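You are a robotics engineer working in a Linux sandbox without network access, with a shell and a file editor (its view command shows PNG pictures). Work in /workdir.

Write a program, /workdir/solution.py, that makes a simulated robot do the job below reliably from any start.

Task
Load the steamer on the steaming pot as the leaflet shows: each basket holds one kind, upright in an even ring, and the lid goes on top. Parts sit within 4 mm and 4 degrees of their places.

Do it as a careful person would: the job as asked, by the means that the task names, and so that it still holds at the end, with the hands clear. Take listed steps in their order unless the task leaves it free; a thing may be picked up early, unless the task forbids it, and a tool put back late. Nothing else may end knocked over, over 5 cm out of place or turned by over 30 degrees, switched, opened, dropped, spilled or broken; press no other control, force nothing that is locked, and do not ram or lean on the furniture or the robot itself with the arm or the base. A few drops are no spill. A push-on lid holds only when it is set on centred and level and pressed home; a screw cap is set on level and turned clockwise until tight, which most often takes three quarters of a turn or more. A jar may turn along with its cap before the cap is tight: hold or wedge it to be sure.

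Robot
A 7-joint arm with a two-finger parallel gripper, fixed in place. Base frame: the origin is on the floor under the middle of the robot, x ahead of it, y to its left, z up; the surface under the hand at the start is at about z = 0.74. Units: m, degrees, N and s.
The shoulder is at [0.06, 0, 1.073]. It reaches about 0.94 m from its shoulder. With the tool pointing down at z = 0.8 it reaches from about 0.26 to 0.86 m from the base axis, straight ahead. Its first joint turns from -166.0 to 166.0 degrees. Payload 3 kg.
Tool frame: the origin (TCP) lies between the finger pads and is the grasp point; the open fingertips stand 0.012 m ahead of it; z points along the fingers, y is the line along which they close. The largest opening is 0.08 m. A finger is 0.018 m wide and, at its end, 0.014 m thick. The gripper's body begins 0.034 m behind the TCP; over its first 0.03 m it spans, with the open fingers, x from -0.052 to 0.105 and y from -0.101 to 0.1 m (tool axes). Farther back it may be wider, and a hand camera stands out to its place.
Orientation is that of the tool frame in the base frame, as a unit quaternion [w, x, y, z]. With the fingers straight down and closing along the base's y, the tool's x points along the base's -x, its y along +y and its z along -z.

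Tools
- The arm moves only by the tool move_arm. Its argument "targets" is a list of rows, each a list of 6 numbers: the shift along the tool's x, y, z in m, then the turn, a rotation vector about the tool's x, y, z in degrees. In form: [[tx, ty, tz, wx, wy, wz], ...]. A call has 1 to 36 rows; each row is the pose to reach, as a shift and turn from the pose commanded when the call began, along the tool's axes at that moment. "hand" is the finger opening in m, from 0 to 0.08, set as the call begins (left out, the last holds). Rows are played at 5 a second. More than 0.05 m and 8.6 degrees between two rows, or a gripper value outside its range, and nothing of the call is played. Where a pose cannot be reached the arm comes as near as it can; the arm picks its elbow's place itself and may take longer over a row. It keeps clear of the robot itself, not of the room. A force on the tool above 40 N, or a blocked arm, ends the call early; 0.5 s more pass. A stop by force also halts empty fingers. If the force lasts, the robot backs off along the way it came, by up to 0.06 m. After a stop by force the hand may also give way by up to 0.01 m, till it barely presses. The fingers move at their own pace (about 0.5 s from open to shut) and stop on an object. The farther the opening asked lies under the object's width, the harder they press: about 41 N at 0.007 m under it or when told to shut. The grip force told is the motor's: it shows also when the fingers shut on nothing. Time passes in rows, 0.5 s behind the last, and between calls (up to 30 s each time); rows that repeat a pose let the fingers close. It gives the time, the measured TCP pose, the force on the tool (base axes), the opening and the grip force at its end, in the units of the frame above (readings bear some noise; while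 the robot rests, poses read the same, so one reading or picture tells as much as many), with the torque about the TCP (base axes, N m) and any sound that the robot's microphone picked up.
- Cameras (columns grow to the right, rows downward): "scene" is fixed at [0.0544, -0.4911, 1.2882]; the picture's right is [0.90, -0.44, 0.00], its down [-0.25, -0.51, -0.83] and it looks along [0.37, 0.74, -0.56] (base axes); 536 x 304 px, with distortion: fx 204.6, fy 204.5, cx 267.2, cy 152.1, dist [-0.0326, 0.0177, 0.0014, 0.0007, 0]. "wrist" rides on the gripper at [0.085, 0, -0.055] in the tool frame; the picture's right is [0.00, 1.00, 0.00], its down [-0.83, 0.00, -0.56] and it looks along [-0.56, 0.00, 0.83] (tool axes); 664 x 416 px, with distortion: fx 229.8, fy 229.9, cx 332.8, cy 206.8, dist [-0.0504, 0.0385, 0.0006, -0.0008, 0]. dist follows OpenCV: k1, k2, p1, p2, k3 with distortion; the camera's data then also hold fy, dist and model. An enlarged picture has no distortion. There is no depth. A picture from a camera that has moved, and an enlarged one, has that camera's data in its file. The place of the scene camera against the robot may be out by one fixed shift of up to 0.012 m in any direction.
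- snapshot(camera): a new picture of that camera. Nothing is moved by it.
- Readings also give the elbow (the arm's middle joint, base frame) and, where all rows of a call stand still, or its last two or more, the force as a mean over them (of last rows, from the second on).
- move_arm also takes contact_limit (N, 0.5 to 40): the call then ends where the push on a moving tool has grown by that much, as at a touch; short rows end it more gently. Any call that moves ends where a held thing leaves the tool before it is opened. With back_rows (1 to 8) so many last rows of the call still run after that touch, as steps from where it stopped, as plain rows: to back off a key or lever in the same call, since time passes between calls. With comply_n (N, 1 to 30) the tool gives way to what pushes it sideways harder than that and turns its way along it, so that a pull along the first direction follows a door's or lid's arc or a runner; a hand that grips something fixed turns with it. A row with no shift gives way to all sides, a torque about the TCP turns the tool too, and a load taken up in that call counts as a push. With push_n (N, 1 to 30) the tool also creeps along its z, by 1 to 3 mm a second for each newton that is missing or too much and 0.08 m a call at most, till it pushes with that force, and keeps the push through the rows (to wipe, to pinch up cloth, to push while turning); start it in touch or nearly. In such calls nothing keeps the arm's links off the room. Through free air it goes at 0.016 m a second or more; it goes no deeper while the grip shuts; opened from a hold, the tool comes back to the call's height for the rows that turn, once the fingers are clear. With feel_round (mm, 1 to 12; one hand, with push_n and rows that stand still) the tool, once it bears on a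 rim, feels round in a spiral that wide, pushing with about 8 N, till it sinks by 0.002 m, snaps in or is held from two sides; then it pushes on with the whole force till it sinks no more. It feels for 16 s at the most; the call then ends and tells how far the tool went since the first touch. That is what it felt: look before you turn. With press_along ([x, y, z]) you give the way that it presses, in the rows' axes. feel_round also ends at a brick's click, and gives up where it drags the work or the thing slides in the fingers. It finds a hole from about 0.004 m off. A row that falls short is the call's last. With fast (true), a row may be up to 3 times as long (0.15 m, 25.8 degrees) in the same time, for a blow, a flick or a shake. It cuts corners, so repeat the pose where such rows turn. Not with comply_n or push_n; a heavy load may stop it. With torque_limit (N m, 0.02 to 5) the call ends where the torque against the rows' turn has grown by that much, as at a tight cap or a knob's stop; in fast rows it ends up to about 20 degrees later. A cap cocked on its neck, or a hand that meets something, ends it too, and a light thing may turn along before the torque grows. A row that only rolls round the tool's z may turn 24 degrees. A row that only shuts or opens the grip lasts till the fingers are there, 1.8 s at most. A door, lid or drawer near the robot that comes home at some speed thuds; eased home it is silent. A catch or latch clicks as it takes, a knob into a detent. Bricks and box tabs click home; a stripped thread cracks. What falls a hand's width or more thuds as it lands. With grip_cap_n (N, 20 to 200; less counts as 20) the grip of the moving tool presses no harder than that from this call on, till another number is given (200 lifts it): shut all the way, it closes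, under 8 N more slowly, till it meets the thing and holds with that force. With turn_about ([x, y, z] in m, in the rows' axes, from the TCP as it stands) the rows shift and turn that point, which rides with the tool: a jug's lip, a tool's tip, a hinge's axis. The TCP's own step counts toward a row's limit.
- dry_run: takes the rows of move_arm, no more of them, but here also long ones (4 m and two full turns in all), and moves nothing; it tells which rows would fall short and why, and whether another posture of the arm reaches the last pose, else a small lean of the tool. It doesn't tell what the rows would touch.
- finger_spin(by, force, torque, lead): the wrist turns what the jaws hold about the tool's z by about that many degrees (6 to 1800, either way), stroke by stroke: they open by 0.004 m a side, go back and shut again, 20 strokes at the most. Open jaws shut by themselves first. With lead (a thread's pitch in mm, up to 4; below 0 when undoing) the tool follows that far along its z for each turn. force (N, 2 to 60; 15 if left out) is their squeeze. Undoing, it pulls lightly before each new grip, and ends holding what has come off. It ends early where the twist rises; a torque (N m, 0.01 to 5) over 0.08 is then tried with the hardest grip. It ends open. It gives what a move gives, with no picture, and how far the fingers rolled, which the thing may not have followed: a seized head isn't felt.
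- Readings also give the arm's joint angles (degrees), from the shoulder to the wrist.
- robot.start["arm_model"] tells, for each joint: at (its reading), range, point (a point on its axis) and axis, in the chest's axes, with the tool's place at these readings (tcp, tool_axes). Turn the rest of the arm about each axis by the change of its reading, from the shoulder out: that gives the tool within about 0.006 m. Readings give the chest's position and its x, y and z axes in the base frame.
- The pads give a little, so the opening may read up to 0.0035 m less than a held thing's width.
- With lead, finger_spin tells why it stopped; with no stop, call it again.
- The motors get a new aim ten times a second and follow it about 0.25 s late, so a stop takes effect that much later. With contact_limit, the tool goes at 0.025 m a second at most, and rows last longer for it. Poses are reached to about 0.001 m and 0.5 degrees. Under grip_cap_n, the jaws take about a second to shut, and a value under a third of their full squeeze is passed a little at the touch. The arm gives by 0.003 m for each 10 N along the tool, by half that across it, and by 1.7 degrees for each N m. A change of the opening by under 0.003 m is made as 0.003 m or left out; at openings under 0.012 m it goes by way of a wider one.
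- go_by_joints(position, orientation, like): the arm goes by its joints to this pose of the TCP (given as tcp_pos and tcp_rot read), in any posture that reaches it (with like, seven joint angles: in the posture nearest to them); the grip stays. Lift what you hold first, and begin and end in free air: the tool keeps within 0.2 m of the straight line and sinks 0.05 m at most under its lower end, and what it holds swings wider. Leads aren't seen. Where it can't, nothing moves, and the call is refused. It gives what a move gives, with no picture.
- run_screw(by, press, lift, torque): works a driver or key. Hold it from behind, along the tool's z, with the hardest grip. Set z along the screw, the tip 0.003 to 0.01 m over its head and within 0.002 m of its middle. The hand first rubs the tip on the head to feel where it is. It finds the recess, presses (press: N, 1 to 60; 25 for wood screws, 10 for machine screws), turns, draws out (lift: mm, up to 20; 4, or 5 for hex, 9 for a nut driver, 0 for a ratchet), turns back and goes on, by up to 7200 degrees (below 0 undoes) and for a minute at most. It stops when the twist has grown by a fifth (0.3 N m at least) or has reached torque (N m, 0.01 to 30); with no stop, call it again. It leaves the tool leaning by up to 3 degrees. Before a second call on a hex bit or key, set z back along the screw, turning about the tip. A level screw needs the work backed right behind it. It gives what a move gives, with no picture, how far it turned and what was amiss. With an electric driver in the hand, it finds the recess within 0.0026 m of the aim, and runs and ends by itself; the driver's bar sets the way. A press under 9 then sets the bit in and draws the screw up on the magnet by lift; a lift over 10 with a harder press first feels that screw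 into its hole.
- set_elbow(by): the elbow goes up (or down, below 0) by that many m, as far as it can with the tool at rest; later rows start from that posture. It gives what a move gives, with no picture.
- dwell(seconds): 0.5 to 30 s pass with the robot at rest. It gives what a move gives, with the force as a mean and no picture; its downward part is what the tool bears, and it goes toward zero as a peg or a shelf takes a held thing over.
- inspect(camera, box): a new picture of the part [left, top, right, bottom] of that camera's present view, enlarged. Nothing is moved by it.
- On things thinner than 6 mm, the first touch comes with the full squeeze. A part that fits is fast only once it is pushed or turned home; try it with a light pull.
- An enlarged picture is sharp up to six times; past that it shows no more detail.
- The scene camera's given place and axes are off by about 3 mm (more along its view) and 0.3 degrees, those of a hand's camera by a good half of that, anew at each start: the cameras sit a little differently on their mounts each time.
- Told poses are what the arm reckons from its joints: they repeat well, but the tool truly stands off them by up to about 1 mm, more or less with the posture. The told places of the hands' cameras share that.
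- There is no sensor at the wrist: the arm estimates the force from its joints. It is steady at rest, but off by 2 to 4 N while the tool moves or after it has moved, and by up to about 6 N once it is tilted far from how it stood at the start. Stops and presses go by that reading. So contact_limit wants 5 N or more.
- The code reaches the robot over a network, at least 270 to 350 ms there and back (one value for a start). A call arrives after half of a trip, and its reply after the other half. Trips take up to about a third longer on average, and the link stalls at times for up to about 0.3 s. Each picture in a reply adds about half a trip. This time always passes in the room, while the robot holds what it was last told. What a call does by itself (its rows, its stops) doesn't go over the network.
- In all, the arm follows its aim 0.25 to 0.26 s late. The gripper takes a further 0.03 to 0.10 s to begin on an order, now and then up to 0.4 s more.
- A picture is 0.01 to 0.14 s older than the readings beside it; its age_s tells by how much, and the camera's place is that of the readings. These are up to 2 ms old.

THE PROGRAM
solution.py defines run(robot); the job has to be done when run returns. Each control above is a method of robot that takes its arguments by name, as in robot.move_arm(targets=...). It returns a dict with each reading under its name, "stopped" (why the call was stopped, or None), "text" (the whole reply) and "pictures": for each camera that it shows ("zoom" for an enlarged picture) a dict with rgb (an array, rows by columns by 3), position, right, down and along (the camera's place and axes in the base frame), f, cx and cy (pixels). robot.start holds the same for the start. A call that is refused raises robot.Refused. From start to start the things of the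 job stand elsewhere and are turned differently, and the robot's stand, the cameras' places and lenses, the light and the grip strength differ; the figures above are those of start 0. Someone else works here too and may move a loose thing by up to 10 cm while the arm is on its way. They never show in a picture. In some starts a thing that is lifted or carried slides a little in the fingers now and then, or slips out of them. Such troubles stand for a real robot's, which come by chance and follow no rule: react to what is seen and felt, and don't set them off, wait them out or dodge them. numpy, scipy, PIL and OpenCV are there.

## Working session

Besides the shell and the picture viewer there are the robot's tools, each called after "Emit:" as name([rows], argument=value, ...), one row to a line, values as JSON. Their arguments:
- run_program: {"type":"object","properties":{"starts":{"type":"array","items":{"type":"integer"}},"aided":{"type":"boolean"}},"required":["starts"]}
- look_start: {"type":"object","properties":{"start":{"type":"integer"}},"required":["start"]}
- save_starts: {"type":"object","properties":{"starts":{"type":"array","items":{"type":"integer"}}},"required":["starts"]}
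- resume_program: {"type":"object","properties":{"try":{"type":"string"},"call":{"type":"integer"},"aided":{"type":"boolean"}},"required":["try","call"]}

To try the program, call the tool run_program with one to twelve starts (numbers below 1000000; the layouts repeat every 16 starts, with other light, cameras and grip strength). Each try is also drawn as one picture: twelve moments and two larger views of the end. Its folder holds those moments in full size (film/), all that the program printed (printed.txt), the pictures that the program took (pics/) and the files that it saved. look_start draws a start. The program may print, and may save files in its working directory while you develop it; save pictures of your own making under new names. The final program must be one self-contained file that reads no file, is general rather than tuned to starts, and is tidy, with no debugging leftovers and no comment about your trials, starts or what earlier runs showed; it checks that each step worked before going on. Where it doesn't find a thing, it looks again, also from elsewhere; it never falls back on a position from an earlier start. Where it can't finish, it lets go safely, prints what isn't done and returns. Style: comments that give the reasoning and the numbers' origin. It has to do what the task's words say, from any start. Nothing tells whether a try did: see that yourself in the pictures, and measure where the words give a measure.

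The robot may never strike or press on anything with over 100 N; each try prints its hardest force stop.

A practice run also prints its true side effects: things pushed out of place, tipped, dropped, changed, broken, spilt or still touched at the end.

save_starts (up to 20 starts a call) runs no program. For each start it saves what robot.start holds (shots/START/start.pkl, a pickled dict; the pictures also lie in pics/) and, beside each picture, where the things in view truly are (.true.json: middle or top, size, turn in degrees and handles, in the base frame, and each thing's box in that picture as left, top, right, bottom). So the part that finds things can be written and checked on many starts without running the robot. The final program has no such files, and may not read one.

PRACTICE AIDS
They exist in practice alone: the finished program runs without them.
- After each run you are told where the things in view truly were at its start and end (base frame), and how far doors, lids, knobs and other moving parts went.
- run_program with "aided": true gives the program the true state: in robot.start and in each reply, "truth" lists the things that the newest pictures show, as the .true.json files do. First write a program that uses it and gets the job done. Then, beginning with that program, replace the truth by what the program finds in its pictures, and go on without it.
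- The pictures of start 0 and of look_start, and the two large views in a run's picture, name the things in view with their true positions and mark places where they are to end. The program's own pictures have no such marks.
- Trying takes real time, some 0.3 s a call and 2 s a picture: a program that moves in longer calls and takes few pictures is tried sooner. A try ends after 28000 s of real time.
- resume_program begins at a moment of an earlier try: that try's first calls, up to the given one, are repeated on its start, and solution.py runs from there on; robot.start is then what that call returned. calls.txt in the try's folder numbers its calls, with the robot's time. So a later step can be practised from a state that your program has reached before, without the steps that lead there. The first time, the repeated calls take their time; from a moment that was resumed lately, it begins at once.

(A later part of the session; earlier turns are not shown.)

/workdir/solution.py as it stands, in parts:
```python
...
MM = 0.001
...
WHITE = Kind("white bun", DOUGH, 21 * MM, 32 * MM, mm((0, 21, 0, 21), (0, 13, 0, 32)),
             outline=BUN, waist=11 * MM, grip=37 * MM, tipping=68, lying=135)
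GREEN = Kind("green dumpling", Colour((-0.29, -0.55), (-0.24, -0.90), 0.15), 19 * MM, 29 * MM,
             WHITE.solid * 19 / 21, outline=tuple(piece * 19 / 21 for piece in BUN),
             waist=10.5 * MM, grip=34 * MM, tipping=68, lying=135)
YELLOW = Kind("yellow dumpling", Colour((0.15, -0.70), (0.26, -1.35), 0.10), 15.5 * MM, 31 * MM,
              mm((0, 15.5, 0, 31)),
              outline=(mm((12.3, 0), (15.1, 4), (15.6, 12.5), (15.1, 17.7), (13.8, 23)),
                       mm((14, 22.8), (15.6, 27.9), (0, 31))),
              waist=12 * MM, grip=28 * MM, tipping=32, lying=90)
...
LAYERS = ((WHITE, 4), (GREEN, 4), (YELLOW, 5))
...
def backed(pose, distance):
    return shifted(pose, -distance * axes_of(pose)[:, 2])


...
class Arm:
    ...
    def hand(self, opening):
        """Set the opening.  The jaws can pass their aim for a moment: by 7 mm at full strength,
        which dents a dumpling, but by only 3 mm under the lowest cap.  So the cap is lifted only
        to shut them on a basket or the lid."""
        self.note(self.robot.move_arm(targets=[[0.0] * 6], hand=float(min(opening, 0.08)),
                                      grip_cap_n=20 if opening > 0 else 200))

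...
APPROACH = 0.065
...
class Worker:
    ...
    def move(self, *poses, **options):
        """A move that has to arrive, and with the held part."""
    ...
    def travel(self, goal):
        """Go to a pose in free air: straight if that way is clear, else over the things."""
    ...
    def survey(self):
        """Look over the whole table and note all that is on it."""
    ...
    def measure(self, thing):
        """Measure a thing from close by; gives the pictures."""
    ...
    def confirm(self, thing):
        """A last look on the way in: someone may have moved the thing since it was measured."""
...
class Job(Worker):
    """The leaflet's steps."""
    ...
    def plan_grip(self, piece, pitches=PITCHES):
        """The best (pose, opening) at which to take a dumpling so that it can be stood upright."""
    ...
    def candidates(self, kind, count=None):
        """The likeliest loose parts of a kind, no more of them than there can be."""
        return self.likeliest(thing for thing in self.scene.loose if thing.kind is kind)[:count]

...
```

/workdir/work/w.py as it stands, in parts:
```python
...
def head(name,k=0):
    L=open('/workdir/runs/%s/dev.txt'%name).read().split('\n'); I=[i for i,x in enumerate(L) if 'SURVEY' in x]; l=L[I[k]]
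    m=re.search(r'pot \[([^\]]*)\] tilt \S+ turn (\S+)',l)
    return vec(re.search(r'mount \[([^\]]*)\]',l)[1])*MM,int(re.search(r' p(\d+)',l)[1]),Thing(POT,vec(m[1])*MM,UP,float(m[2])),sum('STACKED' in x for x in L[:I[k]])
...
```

Emit:
run_program(starts=[53,57,51,47], aided=true)

```text
start 53: the program ran to its end; ended at 1014 s after 711 calls; force stops 0; side effects: none; picture: runs/027_start53/film.png
truly, at the start (base frame, m): steaming pot middle [0.351, 0.384, 0.77], turned -48.0 degrees; bamboo basket middle [0.246, 0.588, 0.768], turned -46.0 degrees; white bun middle [0.693, 0.331, 0.756], turned 91.0 degrees; white bun middle [0.656, 0.175, 0.766], turned 163.0 degrees; white bun middle [0.606, 0.226, 0.766], turned 119.0 degrees; white bun middle [0.268, 0.218, 0.756], turned -159.0 degrees; bamboo basket middle [0.133, 0.809, 0.768], turned 26.0 degrees; round green dumpling middle [0.364, 0.206, 0.764], turned -64.0 degrees; round green dumpling middle [0.193, 0.32, 0.754], turned 27.0 degrees; round green dumpling middle [0.472, 0.097, 0.764], turned 18.0 degrees; round green dumpling middle [0.482, 0.264, 0.764], turned -140.0 degrees; bamboo basket middle [0.127, 0.445, 0.768], turned 41.0 degrees; open yellow dumpling middle [0.592, 0.319, 0.765], turned -173.0 degrees; open yellow dumpling middle [0.758, 0.17, 0.755], turned 115.0 degrees; open yellow dumpling middle [0.473, 0.376, 0.755], turned -130.0 degrees; open yellow dumpling middle [0.411, 0.038, 0.755], turned -158.0 degrees
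truly, at the end (base frame, m): steaming pot middle [0.351, 0.384, 0.77], turned -48.0 degrees; bamboo basket middle [0.246, 0.588, 0.768], turned -46.0 degrees; white bun middle [0.692, 0.331, 0.756], turned 91.0 degrees; white bun middle [0.656, 0.175, 0.766], turned 163.0 degrees; white bun middle [0.606, 0.226, 0.766], turned 119.0 degrees; white bun middle [0.268, 0.218, 0.756], turned -159.0 degrees; bamboo basket middle [0.133, 0.809, 0.768], turned 26.0 degrees; round green dumpling middle [0.364, 0.206, 0.764], turned -64.0 degrees; round green dumpling middle [0.193, 0.32, 0.755], turned 26.0 degrees; round green dumpling middle [0.472, 0.097, 0.764], turned 18.0 degrees; round green dumpling middle [0.482, 0.264, 0.764], turned -139.0 degrees; bamboo basket middle [0.127, 0.445, 0.768], turned 41.0 degrees; open yellow dumpling middle [0.592, 0.32, 0.765], turned -176.0 degrees; open yellow dumpling middle [0.759, 0.171, 0.755], turned 103.0 degrees; open yellow dumpling middle [0.473, 0.376, 0.755], turned -130.0 degrees; open yellow dumpling middle [0.411, 0.038, 0.755], turned -155.0 degrees

start 57: the program ran to its end; ended at 907 s after 643 calls; force stops 0; side effects: none; picture: runs/027_start57/film.png
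truly, at the start (base frame, m): steaming pot middle [0.389, 0.431, 0.77], turned -45.0 degrees; bamboo basket middle [0.293, 0.612, 0.768], turned -45.0 degrees; white bun middle [0.765, 0.332, 0.756], turned 53.0 degrees; white bun middle [0.604, 0.323, 0.766], turned -76.0 degrees; white bun middle [0.492, 0.083, 0.761], turned 31.0 degrees; white bun middle [0.329, 0.206, 0.756], turned 124.0 degrees; bamboo basket middle [0.159, 0.766, 0.768], turned -4.0 degrees; round green dumpling middle [0.42, 0.299, 0.759], turned 28.0 degrees; round green dumpling middle [0.521, 0.442, 0.753], turned 11.0 degrees; round green dumpling middle [0.801, 0.212, 0.754], turned -140.0 degrees; round green dumpling middle [0.208, 0.339, 0.754], turned -48.0 degrees; bamboo basket middle [0.159, 0.477, 0.768], turned 35.0 degrees; open yellow dumpling middle [0.573, 0.074, 0.765], turned 143.0 degrees; open yellow dumpling middle [0.568, 0.268, 0.765], turned 87.0 degrees; open yellow dumpling middle [0.398, 0.236, 0.765], turned -171.0 degrees; open yellow dumpling middle [0.472, 0.152, 0.765], turned 162.0 degrees
truly, at the end (base frame, m): steaming pot middle [0.389, 0.431, 0.77], turned -45.0 degrees; bamboo basket middle [0.293, 0.612, 0.768], turned -45.0 degrees; white bun middle [0.766, 0.332, 0.756], turned 53.0 degrees; white bun middle [0.672, 0.263, 0.766], turned -76.0 degrees; white bun middle [0.491, 0.083, 0.761], turned 30.0 degrees; white bun middle [0.327, 0.207, 0.756], turned 125.0 degrees; bamboo basket middle [0.159, 0.766, 0.768], turned -4.0 degrees; round green dumpling middle [0.42, 0.3, 0.759], turned 29.0 degrees; round green dumpling middle [0.521, 0.442, 0.753], turned 11.0 degrees; round green dumpling middle [0.801, 0.212, 0.755], turned -140.0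 degrees; round green dumpling middle [0.208, 0.34, 0.755], turned -47.0 degrees; bamboo basket middle [0.159, 0.477, 0.768], turned 35.0 degrees; open yellow dumpling middle [0.573, 0.074, 0.765], turned 142.0 degrees; open yellow dumpling middle [0.568, 0.268, 0.765], turned 85.0 degrees; open yellow dumpling middle [0.398, 0.236, 0.765], turned -162.0 degrees; open yellow dumpling middle [0.471, 0.152, 0.765], turned 165.0 degrees

start 51: the program ran to its end; ended at 942 s after 636 calls; force stops 0; side effects: st jade1 broken; st open0 broken; st open1 broken; st open3 broken; picture: runs/027_start51/film.png
truly, at the start (base frame, m): steaming pot middle [0.432, 0.476, 0.77], turned -45.0 degrees; bamboo basket middle [0.33, 0.65, 0.768], turned -43.0 degrees; white bun middle [0.596, 0.404, 0.766], turned -51.0 degrees; white bun middle [0.618, 0.198, 0.766], turned 75.0 degrees; white bun middle [0.707, 0.164, 0.761], turned -65.0 degrees; white bun middle [0.701, 0.08, 0.756], turned -48.0 degrees; bamboo basket middle [0.225, 0.848, 0.768], turned 102.0 degrees; round green dumpling middle [0.843, 0.226, 0.754], turned -165.0 degrees; round green dumpling middle [0.503, 0.346, 0.764], turned -89.0 degrees; round green dumpling middle [0.433, 0.274, 0.764], turned -79.0 degrees; round green dumpling middle [0.765, 0.459, 0.754], turned -162.0 degrees; bamboo basket middle [0.187, 0.518, 0.768], turned 36.0 degrees; open yellow dumpling middle [0.687, 0.324, 0.765], turned -103.0 degrees; open yellow dumpling middle [0.704, 0.261, 0.765], turned 2.0 degrees; open yellow dumpling middle [0.632, 0.029, 0.755], turned 153.0 degrees; open yellow dumpling middle [0.471, 0.123, 0.755], turned -61.0 degrees
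truly, at the end (base frame, m): steaming pot middle [0.432, 0.476, 0.77], turned -45.0 degrees; bamboo basket middle [0.33, 0.65, 0.768], turned -43.0 degrees; white bun middle [0.596, 0.403, 0.766], turned -52.0 degrees; white bun middle [0.55, 0.234, 0.766], turned 78.0 degrees; white bun middle [0.707, 0.164, 0.761], turned -63.0 degrees; white bun middle [0.701, 0.079, 0.756], turned -49.0 degrees; bamboo basket middle [0.225, 0.848, 0.768], turned 102.0 degrees; round green dumpling middle [0.843, 0.226, 0.754], turned -165.0 degrees; round green dumpling middle [0.503, 0.346, 0.764], turned -89.0 degrees; round green dumpling middle [0.434, 0.274, 0.764], turned -80.0 degrees; round green dumpling middle [0.765, 0.459, 0.754], turned -162.0 degrees; bamboo basket middle [0.187, 0.518, 0.768], turned 36.0 degrees; open yellow dumpling middle [0.689, 0.324, 0.765], turned -99.0 degrees; open yellow dumpling middle [0.704, 0.261, 0.765], turned 3.0 degrees; open yellow dumpling middle [0.633, 0.028, 0.755], turned 156.0 degrees; open yellow dumpling middle [0.471, 0.124, 0.755], turned -53.0 degrees

start 47: the program ran to its end; ended at 1045 s after 760 calls; force stops 0; side effects: none; picture: runs/027_start47/film.png
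truly, at the start (base frame, m): steaming pot middle [0.494, 0.461, 0.77], turned -42.0 degrees; bamboo basket middle [0.404, 0.644, 0.768], turned -41.0 degrees; white bun middle [0.6, 0.251, 0.766], turned -166.0 degrees; white bun middle [0.668, 0.286, 0.766], turned -166.0 degrees; white bun middle [0.687, 0.025, 0.756], turned 12.0 degrees; white bun middle [0.801, 0.132, 0.756], turned -177.0 degrees; bamboo basket middle [0.294, 0.834, 0.768], turned -132.0 degrees; round green dumpling middle [0.806, 0.345, 0.759], turned -111.0 degrees; round green dumpling middle [0.57, 0.314, 0.764], turned -125.0 degrees; round green dumpling middle [0.609, 0.068, 0.754], turned -47.0 degrees; round green dumpling middle [0.454, 0.238, 0.754], turned 123.0 degrees; bamboo basket middle [0.265, 0.513, 0.768], turned 35.0 degrees; open yellow dumpling middle [0.624, 0.458, 0.755], turned 45.0 degrees; open yellow dumpling middle [0.785, 0.263, 0.765], turned -27.0 degrees; open yellow dumpling middle [0.514, 0.166, 0.755], turned 95.0 degrees; open yellow dumpling middle [0.678, 0.161, 0.765], turned 63.0 degrees
truly, at the end (base frame, m): steaming pot middle [0.494, 0.461, 0.77], turned -42.0 degrees; bamboo basket middle [0.404, 0.644, 0.768], turned -41.0 degrees; white bun middle [0.6, 0.251, 0.766], turned -163.0 degrees; white bun middle [0.668, 0.286, 0.766], turned -164.0 degrees; white bun middle [0.687, 0.025, 0.756], turned 12.0 degrees; white bun middle [0.801, 0.132, 0.756], turned -177.0 degrees; bamboo basket middle [0.294, 0.834, 0.768], turned -132.0 degrees; round green dumpling middle [0.807, 0.346, 0.759], turned -113.0 degrees; round green dumpling middle [0.57, 0.314, 0.764], turned -124.0 degrees; round green dumpling middle [0.609, 0.069, 0.755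], turned -47.0 degrees; round green dumpling middle [0.454, 0.238, 0.755], turned 123.0 degrees; bamboo basket middle [0.265, 0.513, 0.768], turned 35.0 degrees; open yellow dumpling middle [0.624, 0.458, 0.755], turned 45.0 degrees; open yellow dumpling middle [0.785, 0.264, 0.765], turned -32.0 degrees; open yellow dumpling middle [0.515, 0.165, 0.755], turned 105.0 degrees; open yellow dumpling middle [0.679, 0.161, 0.765], turned 58.0 degrees
```

```bash
cd /workdir && cat > work/x1r.py <<'EOF'
import sys,re,numpy as np
for name in sys.argv[1:]:
    print('==',name)
    for blk in open(f'/workdir/runs/{name}/log.txt').read().split('#')[1:]:
        L=[l for l in blk.split('\n')[1:] if l and not l.startswith('skip')]; head=blk.split('\n')[0]
        R=[[(float(a),float(b),c) for a,b,c in re.findall(r'(\S+)/([\d.]+)(!?)',l)] for l in L]; aim=float(L[0].split()[2])
        odd=[' '.join(l.split()[3:]) for l,r in zip(L,R) if max(x[1] for x in r)>5.5 or any(x[2] for x in r) or min(x[0] for x in r)<aim-1.6]
        fin=np.array([r[-1][:2] for r in R])
        print(head[:9],'gap %.1f-%.1f F first %.1f last %.1f min %.1f'%(fin[:,0].min(),fin[:,0].max(),fin[:3,1].mean(),fin[-3:,1].mean(),fin[:,1].min()),'odd %d'%len(odd),' | '.join(odd[:3]))
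EOF
python3 work/x1r.py 027_start{53,57,51,47}
```

```text
== 027_start53
 A yellow gap 27.4-29.5 F first 2.2 last 0.1 min 0.0 odd 6 44.9/0.2 27.8/2.1! 27.8/1.7 | 44.7/0.1 27.4/1.6! 27.6/2.1 | 44.5/0.1 27.6/2.6! 27.6/2.7
 B yellow gap 26.7-28.3 F first 1.4 last 0.1 min 0.0 odd 2 34.3/0.0 28.1/0.1! 28.3/0.5 | 34.0/0.0 25.2/16.9 27.8/21.5
 C yellow gap 26.6-28.3 F first 0.8 last 0.1 min 0.0 odd 2 33.9/0.1 31.0/0.3 27.9/0.5! 28.1/1.0 | 34.2/0.1 31.2/0.1 24.4/14.9 28.2/0.3
 D white  gap 37.0-37.8 F first 1.4 last 2.1 min 0.1 odd 3 43.3/0.0 33.9/1.8! 37.4/0.1 | 42.4/0.1 32.5/12.1! 37.4/0.7 | 43.0/0.0 37.6/2.2! 37.6/2.0
 E white  gap 37.9-37.9 F first 2.6 last 2.2 min 1.9 odd 16 43.3/0.2 34.5/10.0! 32.9/13.7! 37.9/2.5 | 43.0/0.0 40.4/1.0 35.7/20.5 37.9/2.4 | 42.9/0.0 40.4/0.8 36.7/0.3! 37.9/2.9
 A white  gap 36.0-37.8 F first 3.5 last 2.8 min 2.2 odd 11 54.3/0.1 36.2/5.1! 36.0/4.9 | 54.0/0.0 32.9/14.1! 37.8/2.5 | 53.9/0.1 35.2/1.9! 37.8/2.2
 B green  gap 33.4-34.5 F first 1.2 last 1.4 min 0.7 odd 3 40.5/0.0 30.6/2.3! 34.2/1.3 | 40.5/0.0 34.0/0.5! 33.4/1.9 | 40.4/0.1 33.8/1.8! 33.8/1.8
 C green  gap 29.1-34.3 F first 1.0 last 1.8 min 0.0 odd 16 40.4/0.0 35.7/2.0 33.6/2.0! 34.0/0.0 | 40.5/0.1 35.8/3.0 34.3/6.3 34.3/1.6 | 40.0/0.1 37.4/0.4 33.6/2.5! 34.0/1.5
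 D green  gap 30.9-34.3 F first 1.6 last 2.1 min 1.1 odd 10 40.4/0.0 32.1/1.8! 34.0/1.3 | 40.0/0.0 33.8/1.6! 33.6/2.1 | 40.2/0.2 33.8/1.5! 33.8/1.7
 E green  gap 33.0-34.5 F first 1.5 last 1.5 min 0.0 odd 14 40.2/0.0 37.4/0.0 33.4/2.6! 33.3/2.6 | 40.4/0.1 37.4/0.0 29.3/12.2! 34.0/1.3 | 40.0/0.0 37.0/0.0 33.4/6.4 34.5/0.6
== 027_start57
 A yellow gap 27.4-28.6 F first 2.3 last 3.1 min 1.6 odd 3 44.4/0.1 27.6/3.1! 27.6/2.4 | 44.4/0.2 27.6/3.0! 27.6/3.1 | 44.4/0.1 27.6/2.9! 27.6/2.8
 B yellow gap 26.4-28.8 F first 0.5 last 0.9 min 0.1 odd 2 34.3/0.0 27.6/9.0 28.3/0.9 | 34.3/0.1 26.2/4.4 28.8/0.1
 C yellow gap 28.1-28.6 F first 0.5 last 0.1 min 0.0 odd 0 
 D yellow gap 26.6-29.0 F first 1.8 last 1.5 min 0.0 odd 2 34.3/0.1 24.0/18.9 28.3/0.4 | 34.3/0.1 26.9/7.4 29.0/0.0
 E yellow gap 26.4-28.6 F first 2.5 last 2.8 min 0.6 odd 2 33.8/0.0 31.0/0.2 27.8/3.6! 27.8/3.7 | 34.3/0.2 31.2/0.1 27.1/7.0 26.4/5.0
 A white  gap 36.5-37.7 F first 3.1 last 1.7 min 0.9 odd 5 53.3/0.1 36.5/3.6! 36.5/3.5 | 53.8/0.0 36.7/3.3! 36.7/3.2 | 54.5/0.0 36.7/0.8! 37.2/1.5
 B white  gap 36.5-37.7 F first 2.4 last 2.0 min 1.1 odd 8 43.4/0.0 37.4/6.4 37.7/1.1 | 43.2/0.0 37.2/1.8! 37.2/2.1 | 43.2/0.1 36.0/26.2 37.4/1.4
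 C green  gap 29.0-34.6 F first 2.0 last 1.3 min 0.7 odd 9 40.3/0.1 37.2/0.1 33.8/2.0! 33.8/2.3 | 39.8/0.1 37.0/0.4 33.6/2.5! 33.6/2.0 | 40.3/0.0 37.2/0.1 33.8/1.1! 34.3/1.7
 D green  gap 32.9-35.0 F first 1.2 last 1.0 min 0.3 odd 6 40.1/0.1 33.8/6.1 35.0/0.7 | 40.3/0.1 32.9/2.4! 32.9/3.4 | 40.3/0.0 33.1/7.7 33.6/1.8
== 027_start51
 A yellow gap 27.1-29.6 F first 0.1 last 0.2 min 0.0 odd 1 44.7/0.1 22.5/16.7 28.1/0.1
 B yellow gap 27.1-29.0 F first 1.4 last 0.0 min 0.0 odd 1 33.8/0.0 28.6/0.0! 28.6/0.1
 C yellow gap 26.7-28.1 F first 1.8 last 0.1 min 0.0 odd 5 34.0/0.0 31.1/0.0 27.3/2.2! 27.3/2.1 | 34.2/0.0 31.3/0.1 27.3/1.8! 27.3/1.8 | 33.6/0.1 30.7/0.0 27.9/1.7! 27.9/1.3
 D yellow gap 27.3-28.1 F first 1.0 last 0.0 min 0.0 odd 2 34.0/0.1 27.3/3.1! 27.3/2.8 | 34.2/0.0 28.1/0.4! 28.1/0.2
 E yellow gap 26.7-28.1 F first 2.1 last 2.5 min 1.6 odd 8 34.0/0.0 31.1/0.1 27.3/1.9! 27.3/2.0 | 33.6/0.1 30.7/0.0 27.9/1.2! 27.9/1.6 | 34.0/0.1 31.1/0.1 27.3/2.5! 27.3/2.2
 A white  gap 35.9-37.0 F first 3.0 last 3.9 min 2.8 odd 16 55.6/0.1 37.0/3.0! 37.0/3.0 | 54.0/0.0 36.3/3.5! 36.3/3.1 | 54.4/0.0 37.0/3.0! 37.0/3.0
 B white  gap 35.7-37.6 F first 2.6 last 1.3 min 1.1 odd 13 43.5/0.2 36.1/4.0! 36.1/2.8 | 43.0/0.0 36.1/3.1! 36.1/3.1 | 43.0/0.1 36.5/1.3! 37.4/1.7
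 C green  gap 32.3-34.0 F first 2.6 last 1.7 min 0.3 odd 8 40.5/0.1 37.6/0.1 33.4/2.0! 33.6/2.4 | 40.3/0.1 37.4/0.0 32.3/2.8! 32.5/2.6 | 40.5/0.0 37.6/0.1 32.5/2.8! 32.5/2.7
 D green  gap 32.1-35.1 F first 1.2 last 0.1 min 0.0 odd 10 39.7/0.0 34.4/0.3! 33.8/1.1 | 39.9/0.2 32.5/2.0 32.3/1.8 | 40.3/0.1 32.3/1.5 32.3/1.5
== 027_start47
 A yellow gap 27.6-28.4 F first 2.1 last 1.9 min 1.2 odd 6 44.4/0.0 27.2/20.3 28.4/1.6 | 45.4/0.0 27.8/2.5! 27.8/1.6 | 45.4/0.1 27.8/2.6! 27.8/2.0
 B yellow gap 24.2-28.4 F first 1.6 last 1.4 min 0.0 odd 9 33.8/0.0 24.2/13.4! 28.4/0.9 | 34.4/0.0 27.6/2.1! 27.6/2.0 | 34.2/0.1 28.4/0.0! 27.6/0.0
 C yellow gap 26.8-38.0 F first 1.5 last 1.3 min 0.1 odd 3 34.4/0.1 31.6/0.1 27.8/2.4! 27.8/2.4 | 33.8/0.0 30.8/0.1 25.0/1.9! 38.0/0.1 | 34.0/0.1 31.0/0.0 24.4/13.7 28.4/0.8
 D yellow gap 26.8-28.6 F first 2.3 last 1.0 min 0.0 odd 3 34.4/0.0 23.8/13.1! 28.0/1.5 | 34.4/0.0 27.6/0.1! 28.0/1.2 | 34.0/0.0 25.6/17.9 28.4/0.6
 E white  gap 34.8-38.2 F first 1.3 last 1.8 min 0.1 odd 16 43.2/0.1 39.0/2.8 32.8/12.6! 37.6/1.7 | 42.6/0.0 40.0/0.9 35.2/2.2! 37.2/0.9 | 42.4/0.3 39.8/0.9 33.0/12.5! 37.6/1.4
 A white  gap 33.8-41.6 F first 1.8 last 6.7 min 1.5 odd 12 55.6/0.1 32.8/13.0! 37.6/2.0 | 53.6/0.1 37.2/7.2 37.6/1.5 | 53.6/0.1 32.8/12.7! 37.6/2.0
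 B white  gap 36.0-37.6 F first 2.2 last 2.1 min 1.4 odd 9 43.4/0.0 35.8/1.4! 37.6/2.2 | 42.8/0.1 32.4/11.7! 37.6/1.9 | 43.2/0.0 36.0/1.2! 37.6/1.8
 C white  gap 35.8-37.8 F first 1.8 last 1.6 min 0.2 odd 16 42.8/0.0 40.2/0.8 37.6/2.0! 37.6/2.3 | 42.8/0.1 40.2/1.3 32.8/12.5! 37.8/1.2 | 43.2/0.0 39.8/0.1 32.4/11.9! 37.6/1.8
 D green  gap 29.2-34.2 F first 2.3 last 4.3 min 0.2 odd 12 40.2/0.1 33.8/2.3! 33.8/2.0 | 39.8/0.0 33.2/1.7! 32.0/2.3 | 40.2/0.0 33.8/1.3! 33.8/0.6
 E green  gap 29.8-42.6 F first 1.9 last 5.0 min 0.1 odd 14 40.2/0.1 37.2/0.1 30.4/1.9! 34.4/1.7 | 40.4/0.0 37.4/0.1 33.8/1.9! 33.8/2.3 | 39.8/0.0 36.8/0.0 29.2/10.8! 34.2/1.8
 A green  gap 29.8-34.4 F first 3.1 last 0.2 min 0.0 odd 13 52.2/0.1 33.0/4.1! 32.8/3.8 | 50.8/0.0 33.4/19.7 34.4/1.9 | 50.8/0.0 29.6/11.8! 34.0/0.1
```

```bash
cd /workdir && cat > work/x2.py <<'EOF'


STRAT={'A':(20,3),'B':(200,3),'C':(200,9)}
def run(robot):
    out=open('log.txt','w',buffering=1)
    job=Job(robot); job.survey(); arm=job.arm; n=0
    def rd(r): return '%.1f/%.1f%s'%(r['finger_gap']*1e3,r['grip_force'],'!' if r.get('stopped') else '')
    for kind in (YELLOW,WHITE,GREEN):
        for piece in job.candidates(kind,dict(LAYERS)[kind]):
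            try:
                job.measure(piece)
                plan=piece.tilt<3 and job.plan_grip(piece,[0.0])
                if not plan: continue
                arm.hand(plan[1]); job.travel(backed(plan[0],APPROACH)); job.confirm(piece); job.move(plan[0],step=0.01,contact_limit=10)
                name='ABC'[n%3]; n+=1; cap,stroke=STRAT[name]
                print('#',name,kind.name,(piece.foot*1e3).round(),file=out)
                for aim in np.arange(2*kind.radius+1*MM,2*kind.radius-6*MM,-0.6*MM):
                    L=[]; F=[]
                    for k in range(4):
                        robot.move_arm(targets=[[0.0]*6],hand=float(aim+stroke*MM+(0.6*MM if 0 else 0)),grip_cap_n=200)
                        r=robot.move_arm(targets=[[0.0]*6],hand=float(aim),grip_cap_n=cap); L.append(rd(r))
                        r=robot.dwell(seconds=0.5); L[-1]+='>'+rd(r); F.append(r['grip_force'])
                    print(name,kind.name[0],'%.1f'%(aim*1e3),' '.join(L),file=out)
                    if np.median(F)>2.0: break
                arm.hand(plan[1]); job.move(backed(arm.pose,APPROACH),step=0.015)
            except Setback as why: print('skip',why,file=out)
EOF
cat src/p*.py work/x2.py > solution.py
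```

```text
(no output)
```

Emit:
run_program(starts=[53,51,47], aided=true)

```text
start 53: the program ran to its end; ended at 1884 s after 1351 calls; force stops 0; side effects: st open1 broken; st open3 broken; picture: runs/028_start53/film.png
truly, at the start (base frame, m): steaming pot middle [0.351, 0.384, 0.77], turned -48.0 degrees; bamboo basket middle [0.246, 0.588, 0.768], turned -46.0 degrees; white bun middle [0.693, 0.331, 0.756], turned 91.0 degrees; white bun middle [0.656, 0.175, 0.766], turned 163.0 degrees; white bun middle [0.606, 0.226, 0.766], turned 119.0 degrees; white bun middle [0.268, 0.218, 0.756], turned -159.0 degrees; bamboo basket middle [0.133, 0.809, 0.768], turned 26.0 degrees; round green dumpling middle [0.364, 0.206, 0.764], turned -64.0 degrees; round green dumpling middle [0.193, 0.32, 0.754], turned 27.0 degrees; round green dumpling middle [0.472, 0.097, 0.764], turned 18.0 degrees; round green dumpling middle [0.482, 0.264, 0.764], turned -140.0 degrees; bamboo basket middle [0.127, 0.445, 0.768], turned 41.0 degrees; open yellow dumpling middle [0.592, 0.319, 0.765], turned -173.0 degrees; open yellow dumpling middle [0.758, 0.17, 0.755], turned 115.0 degrees; open yellow dumpling middle [0.473, 0.376, 0.755], turned -130.0 degrees; open yellow dumpling middle [0.411, 0.038, 0.755], turned -158.0 degrees
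truly, at the end (base frame, m): steaming pot middle [0.351, 0.384, 0.77], turned -48.0 degrees; bamboo basket middle [0.246, 0.588, 0.768], turned -46.0 degrees; white bun middle [0.693, 0.331, 0.756], turned 91.0 degrees; white bun middle [0.657, 0.175, 0.766], turned 163.0 degrees; white bun middle [0.537, 0.202, 0.766], turned 120.0 degrees; white bun middle [0.268, 0.218, 0.756], turned -159.0 degrees; bamboo basket middle [0.133, 0.809, 0.768], turned 26.0 degrees; round green dumpling middle [0.364, 0.206, 0.764], turned -65.0 degrees; round green dumpling middle [0.193, 0.32, 0.755], turned 26.0 degrees; round green dumpling middle [0.471, 0.097, 0.764], turned 18.0 degrees; round green dumpling middle [0.482, 0.264, 0.764], turned -139.0 degrees; bamboo basket middle [0.127, 0.445, 0.768], turned 41.0 degrees; open yellow dumpling middle [0.591, 0.32, 0.765], turned -175.0 degrees; open yellow dumpling middle [0.76, 0.17, 0.755], turned 108.0 degrees; open yellow dumpling middle [0.473, 0.376, 0.755], turned -130.0 degrees; open yellow dumpling middle [0.41, 0.038, 0.755], turned -159.0 degrees

start 51: the program ran to its end; ended at 2085 s after 1444 calls; force stops 0; side effects: st jade1 broken; st jade2 broken; st open0 broken; st open1 broken; st open2 broken; st open4 broken; picture: runs/028_start51/film.png
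truly, at the start (base frame, m): steaming pot middle [0.432, 0.476, 0.77], turned -45.0 degrees; bamboo basket middle [0.33, 0.65, 0.768], turned -43.0 degrees; white bun middle [0.596, 0.404, 0.766], turned -51.0 degrees; white bun middle [0.618, 0.198, 0.766], turned 75.0 degrees; white bun middle [0.707, 0.164, 0.761], turned -65.0 degrees; white bun middle [0.701, 0.08, 0.756], turned -48.0 degrees; bamboo basket middle [0.225, 0.848, 0.768], turned 102.0 degrees; round green dumpling middle [0.843, 0.226, 0.754], turned -165.0 degrees; round green dumpling middle [0.503, 0.346, 0.764], turned -89.0 degrees; round green dumpling middle [0.433, 0.274, 0.764], turned -79.0 degrees; round green dumpling middle [0.765, 0.459, 0.754], turned -162.0 degrees; bamboo basket middle [0.187, 0.518, 0.768], turned 36.0 degrees; open yellow dumpling middle [0.687, 0.324, 0.765], turned -103.0 degrees; open yellow dumpling middle [0.704, 0.261, 0.765], turned 2.0 degrees; open yellow dumpling middle [0.632, 0.029, 0.755], turned 153.0 degrees; open yellow dumpling middle [0.471, 0.123, 0.755], turned -61.0 degrees
truly, at the end (base frame, m): steaming pot middle [0.432, 0.476, 0.77], turned -45.0 degrees; bamboo basket middle [0.33, 0.65, 0.768], turned -43.0 degrees; white bun middle [0.596, 0.403, 0.766], turned -52.0 degrees; white bun middle [0.619, 0.197, 0.766], turned 75.0 degrees; white bun middle [0.708, 0.162, 0.76], turned -61.0 degrees; white bun middle [0.7, 0.079, 0.756], turned -49.0 degrees; bamboo basket middle [0.225, 0.848, 0.768], turned 102.0 degrees; round green dumpling middle [0.843, 0.226, 0.754], turned -165.0 degrees; round green dumpling middle [0.503, 0.346, 0.764], turned -89.0 degrees; round green dumpling middle [0.434, 0.274, 0.764], turned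 -80.0 degrees; round green dumpling middle [0.765, 0.459, 0.754], turned -162.0 degrees; bamboo basket middle [0.187, 0.518, 0.768], turned 36.0 degrees; open yellow dumpling middle [0.689, 0.324, 0.765], turned -103.0 degrees; open yellow dumpling middle [0.704, 0.261, 0.765], turned -8.0 degrees; open yellow dumpling middle [0.632, 0.028, 0.755], turned 160.0 degrees; open yellow dumpling middle [0.471, 0.123, 0.755], turned -57.0 degrees

start 47: the program ran to its end; ended at 1724 s after 1251 calls; force stops 0; side effects: st open4 broken; picture: runs/028_start47/film.png
truly, at the start (base frame, m): steaming pot middle [0.494, 0.461, 0.77], turned -42.0 degrees; bamboo basket middle [0.404, 0.644, 0.768], turned -41.0 degrees; white bun middle [0.6, 0.251, 0.766], turned -166.0 degrees; white bun middle [0.668, 0.286, 0.766], turned -166.0 degrees; white bun middle [0.687, 0.025, 0.756], turned 12.0 degrees; white bun middle [0.801, 0.132, 0.756], turned -177.0 degrees; bamboo basket middle [0.294, 0.834, 0.768], turned -132.0 degrees; round green dumpling middle [0.806, 0.345, 0.759], turned -111.0 degrees; round green dumpling middle [0.57, 0.314, 0.764], turned -125.0 degrees; round green dumpling middle [0.609, 0.068, 0.754], turned -47.0 degrees; round green dumpling middle [0.454, 0.238, 0.754], turned 123.0 degrees; bamboo basket middle [0.265, 0.513, 0.768], turned 35.0 degrees; open yellow dumpling middle [0.624, 0.458, 0.755], turned 45.0 degrees; open yellow dumpling middle [0.785, 0.263, 0.765], turned -27.0 degrees; open yellow dumpling middle [0.514, 0.166, 0.755], turned 95.0 degrees; open yellow dumpling middle [0.678, 0.161, 0.765], turned 63.0 degrees
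truly, at the end (base frame, m): steaming pot middle [0.494, 0.461, 0.77], turned -42.0 degrees; bamboo basket middle [0.404, 0.644, 0.768], turned -41.0 degrees; white bun middle [0.6, 0.251, 0.766], turned -165.0 degrees; white bun middle [0.668, 0.287, 0.766], turned -167.0 degrees; white bun middle [0.687, 0.025, 0.756], turned 11.0 degrees; white bun middle [0.8, 0.132, 0.756], turned -177.0 degrees; bamboo basket middle [0.294, 0.834, 0.768], turned -132.0 degrees; round green dumpling middle [0.807, 0.346, 0.759], turned -114.0 degrees; round green dumpling middle [0.57, 0.314, 0.764], turned -124.0 degrees; round green dumpling middle [0.609, 0.069, 0.755], turned -50.0 degrees; round green dumpling middle [0.455, 0.238, 0.755], turned 123.0 degrees; bamboo basket middle [0.265, 0.513, 0.768], turned 35.0 degrees; open yellow dumpling middle [0.624, 0.458, 0.755], turned 45.0 degrees; open yellow dumpling middle [0.712, 0.313, 0.765], turned -27.0 degrees; open yellow dumpling middle [0.514, 0.165, 0.755], turned 105.0 degrees; open yellow dumpling middle [0.678, 0.16, 0.765], turned 60.0 degrees
```

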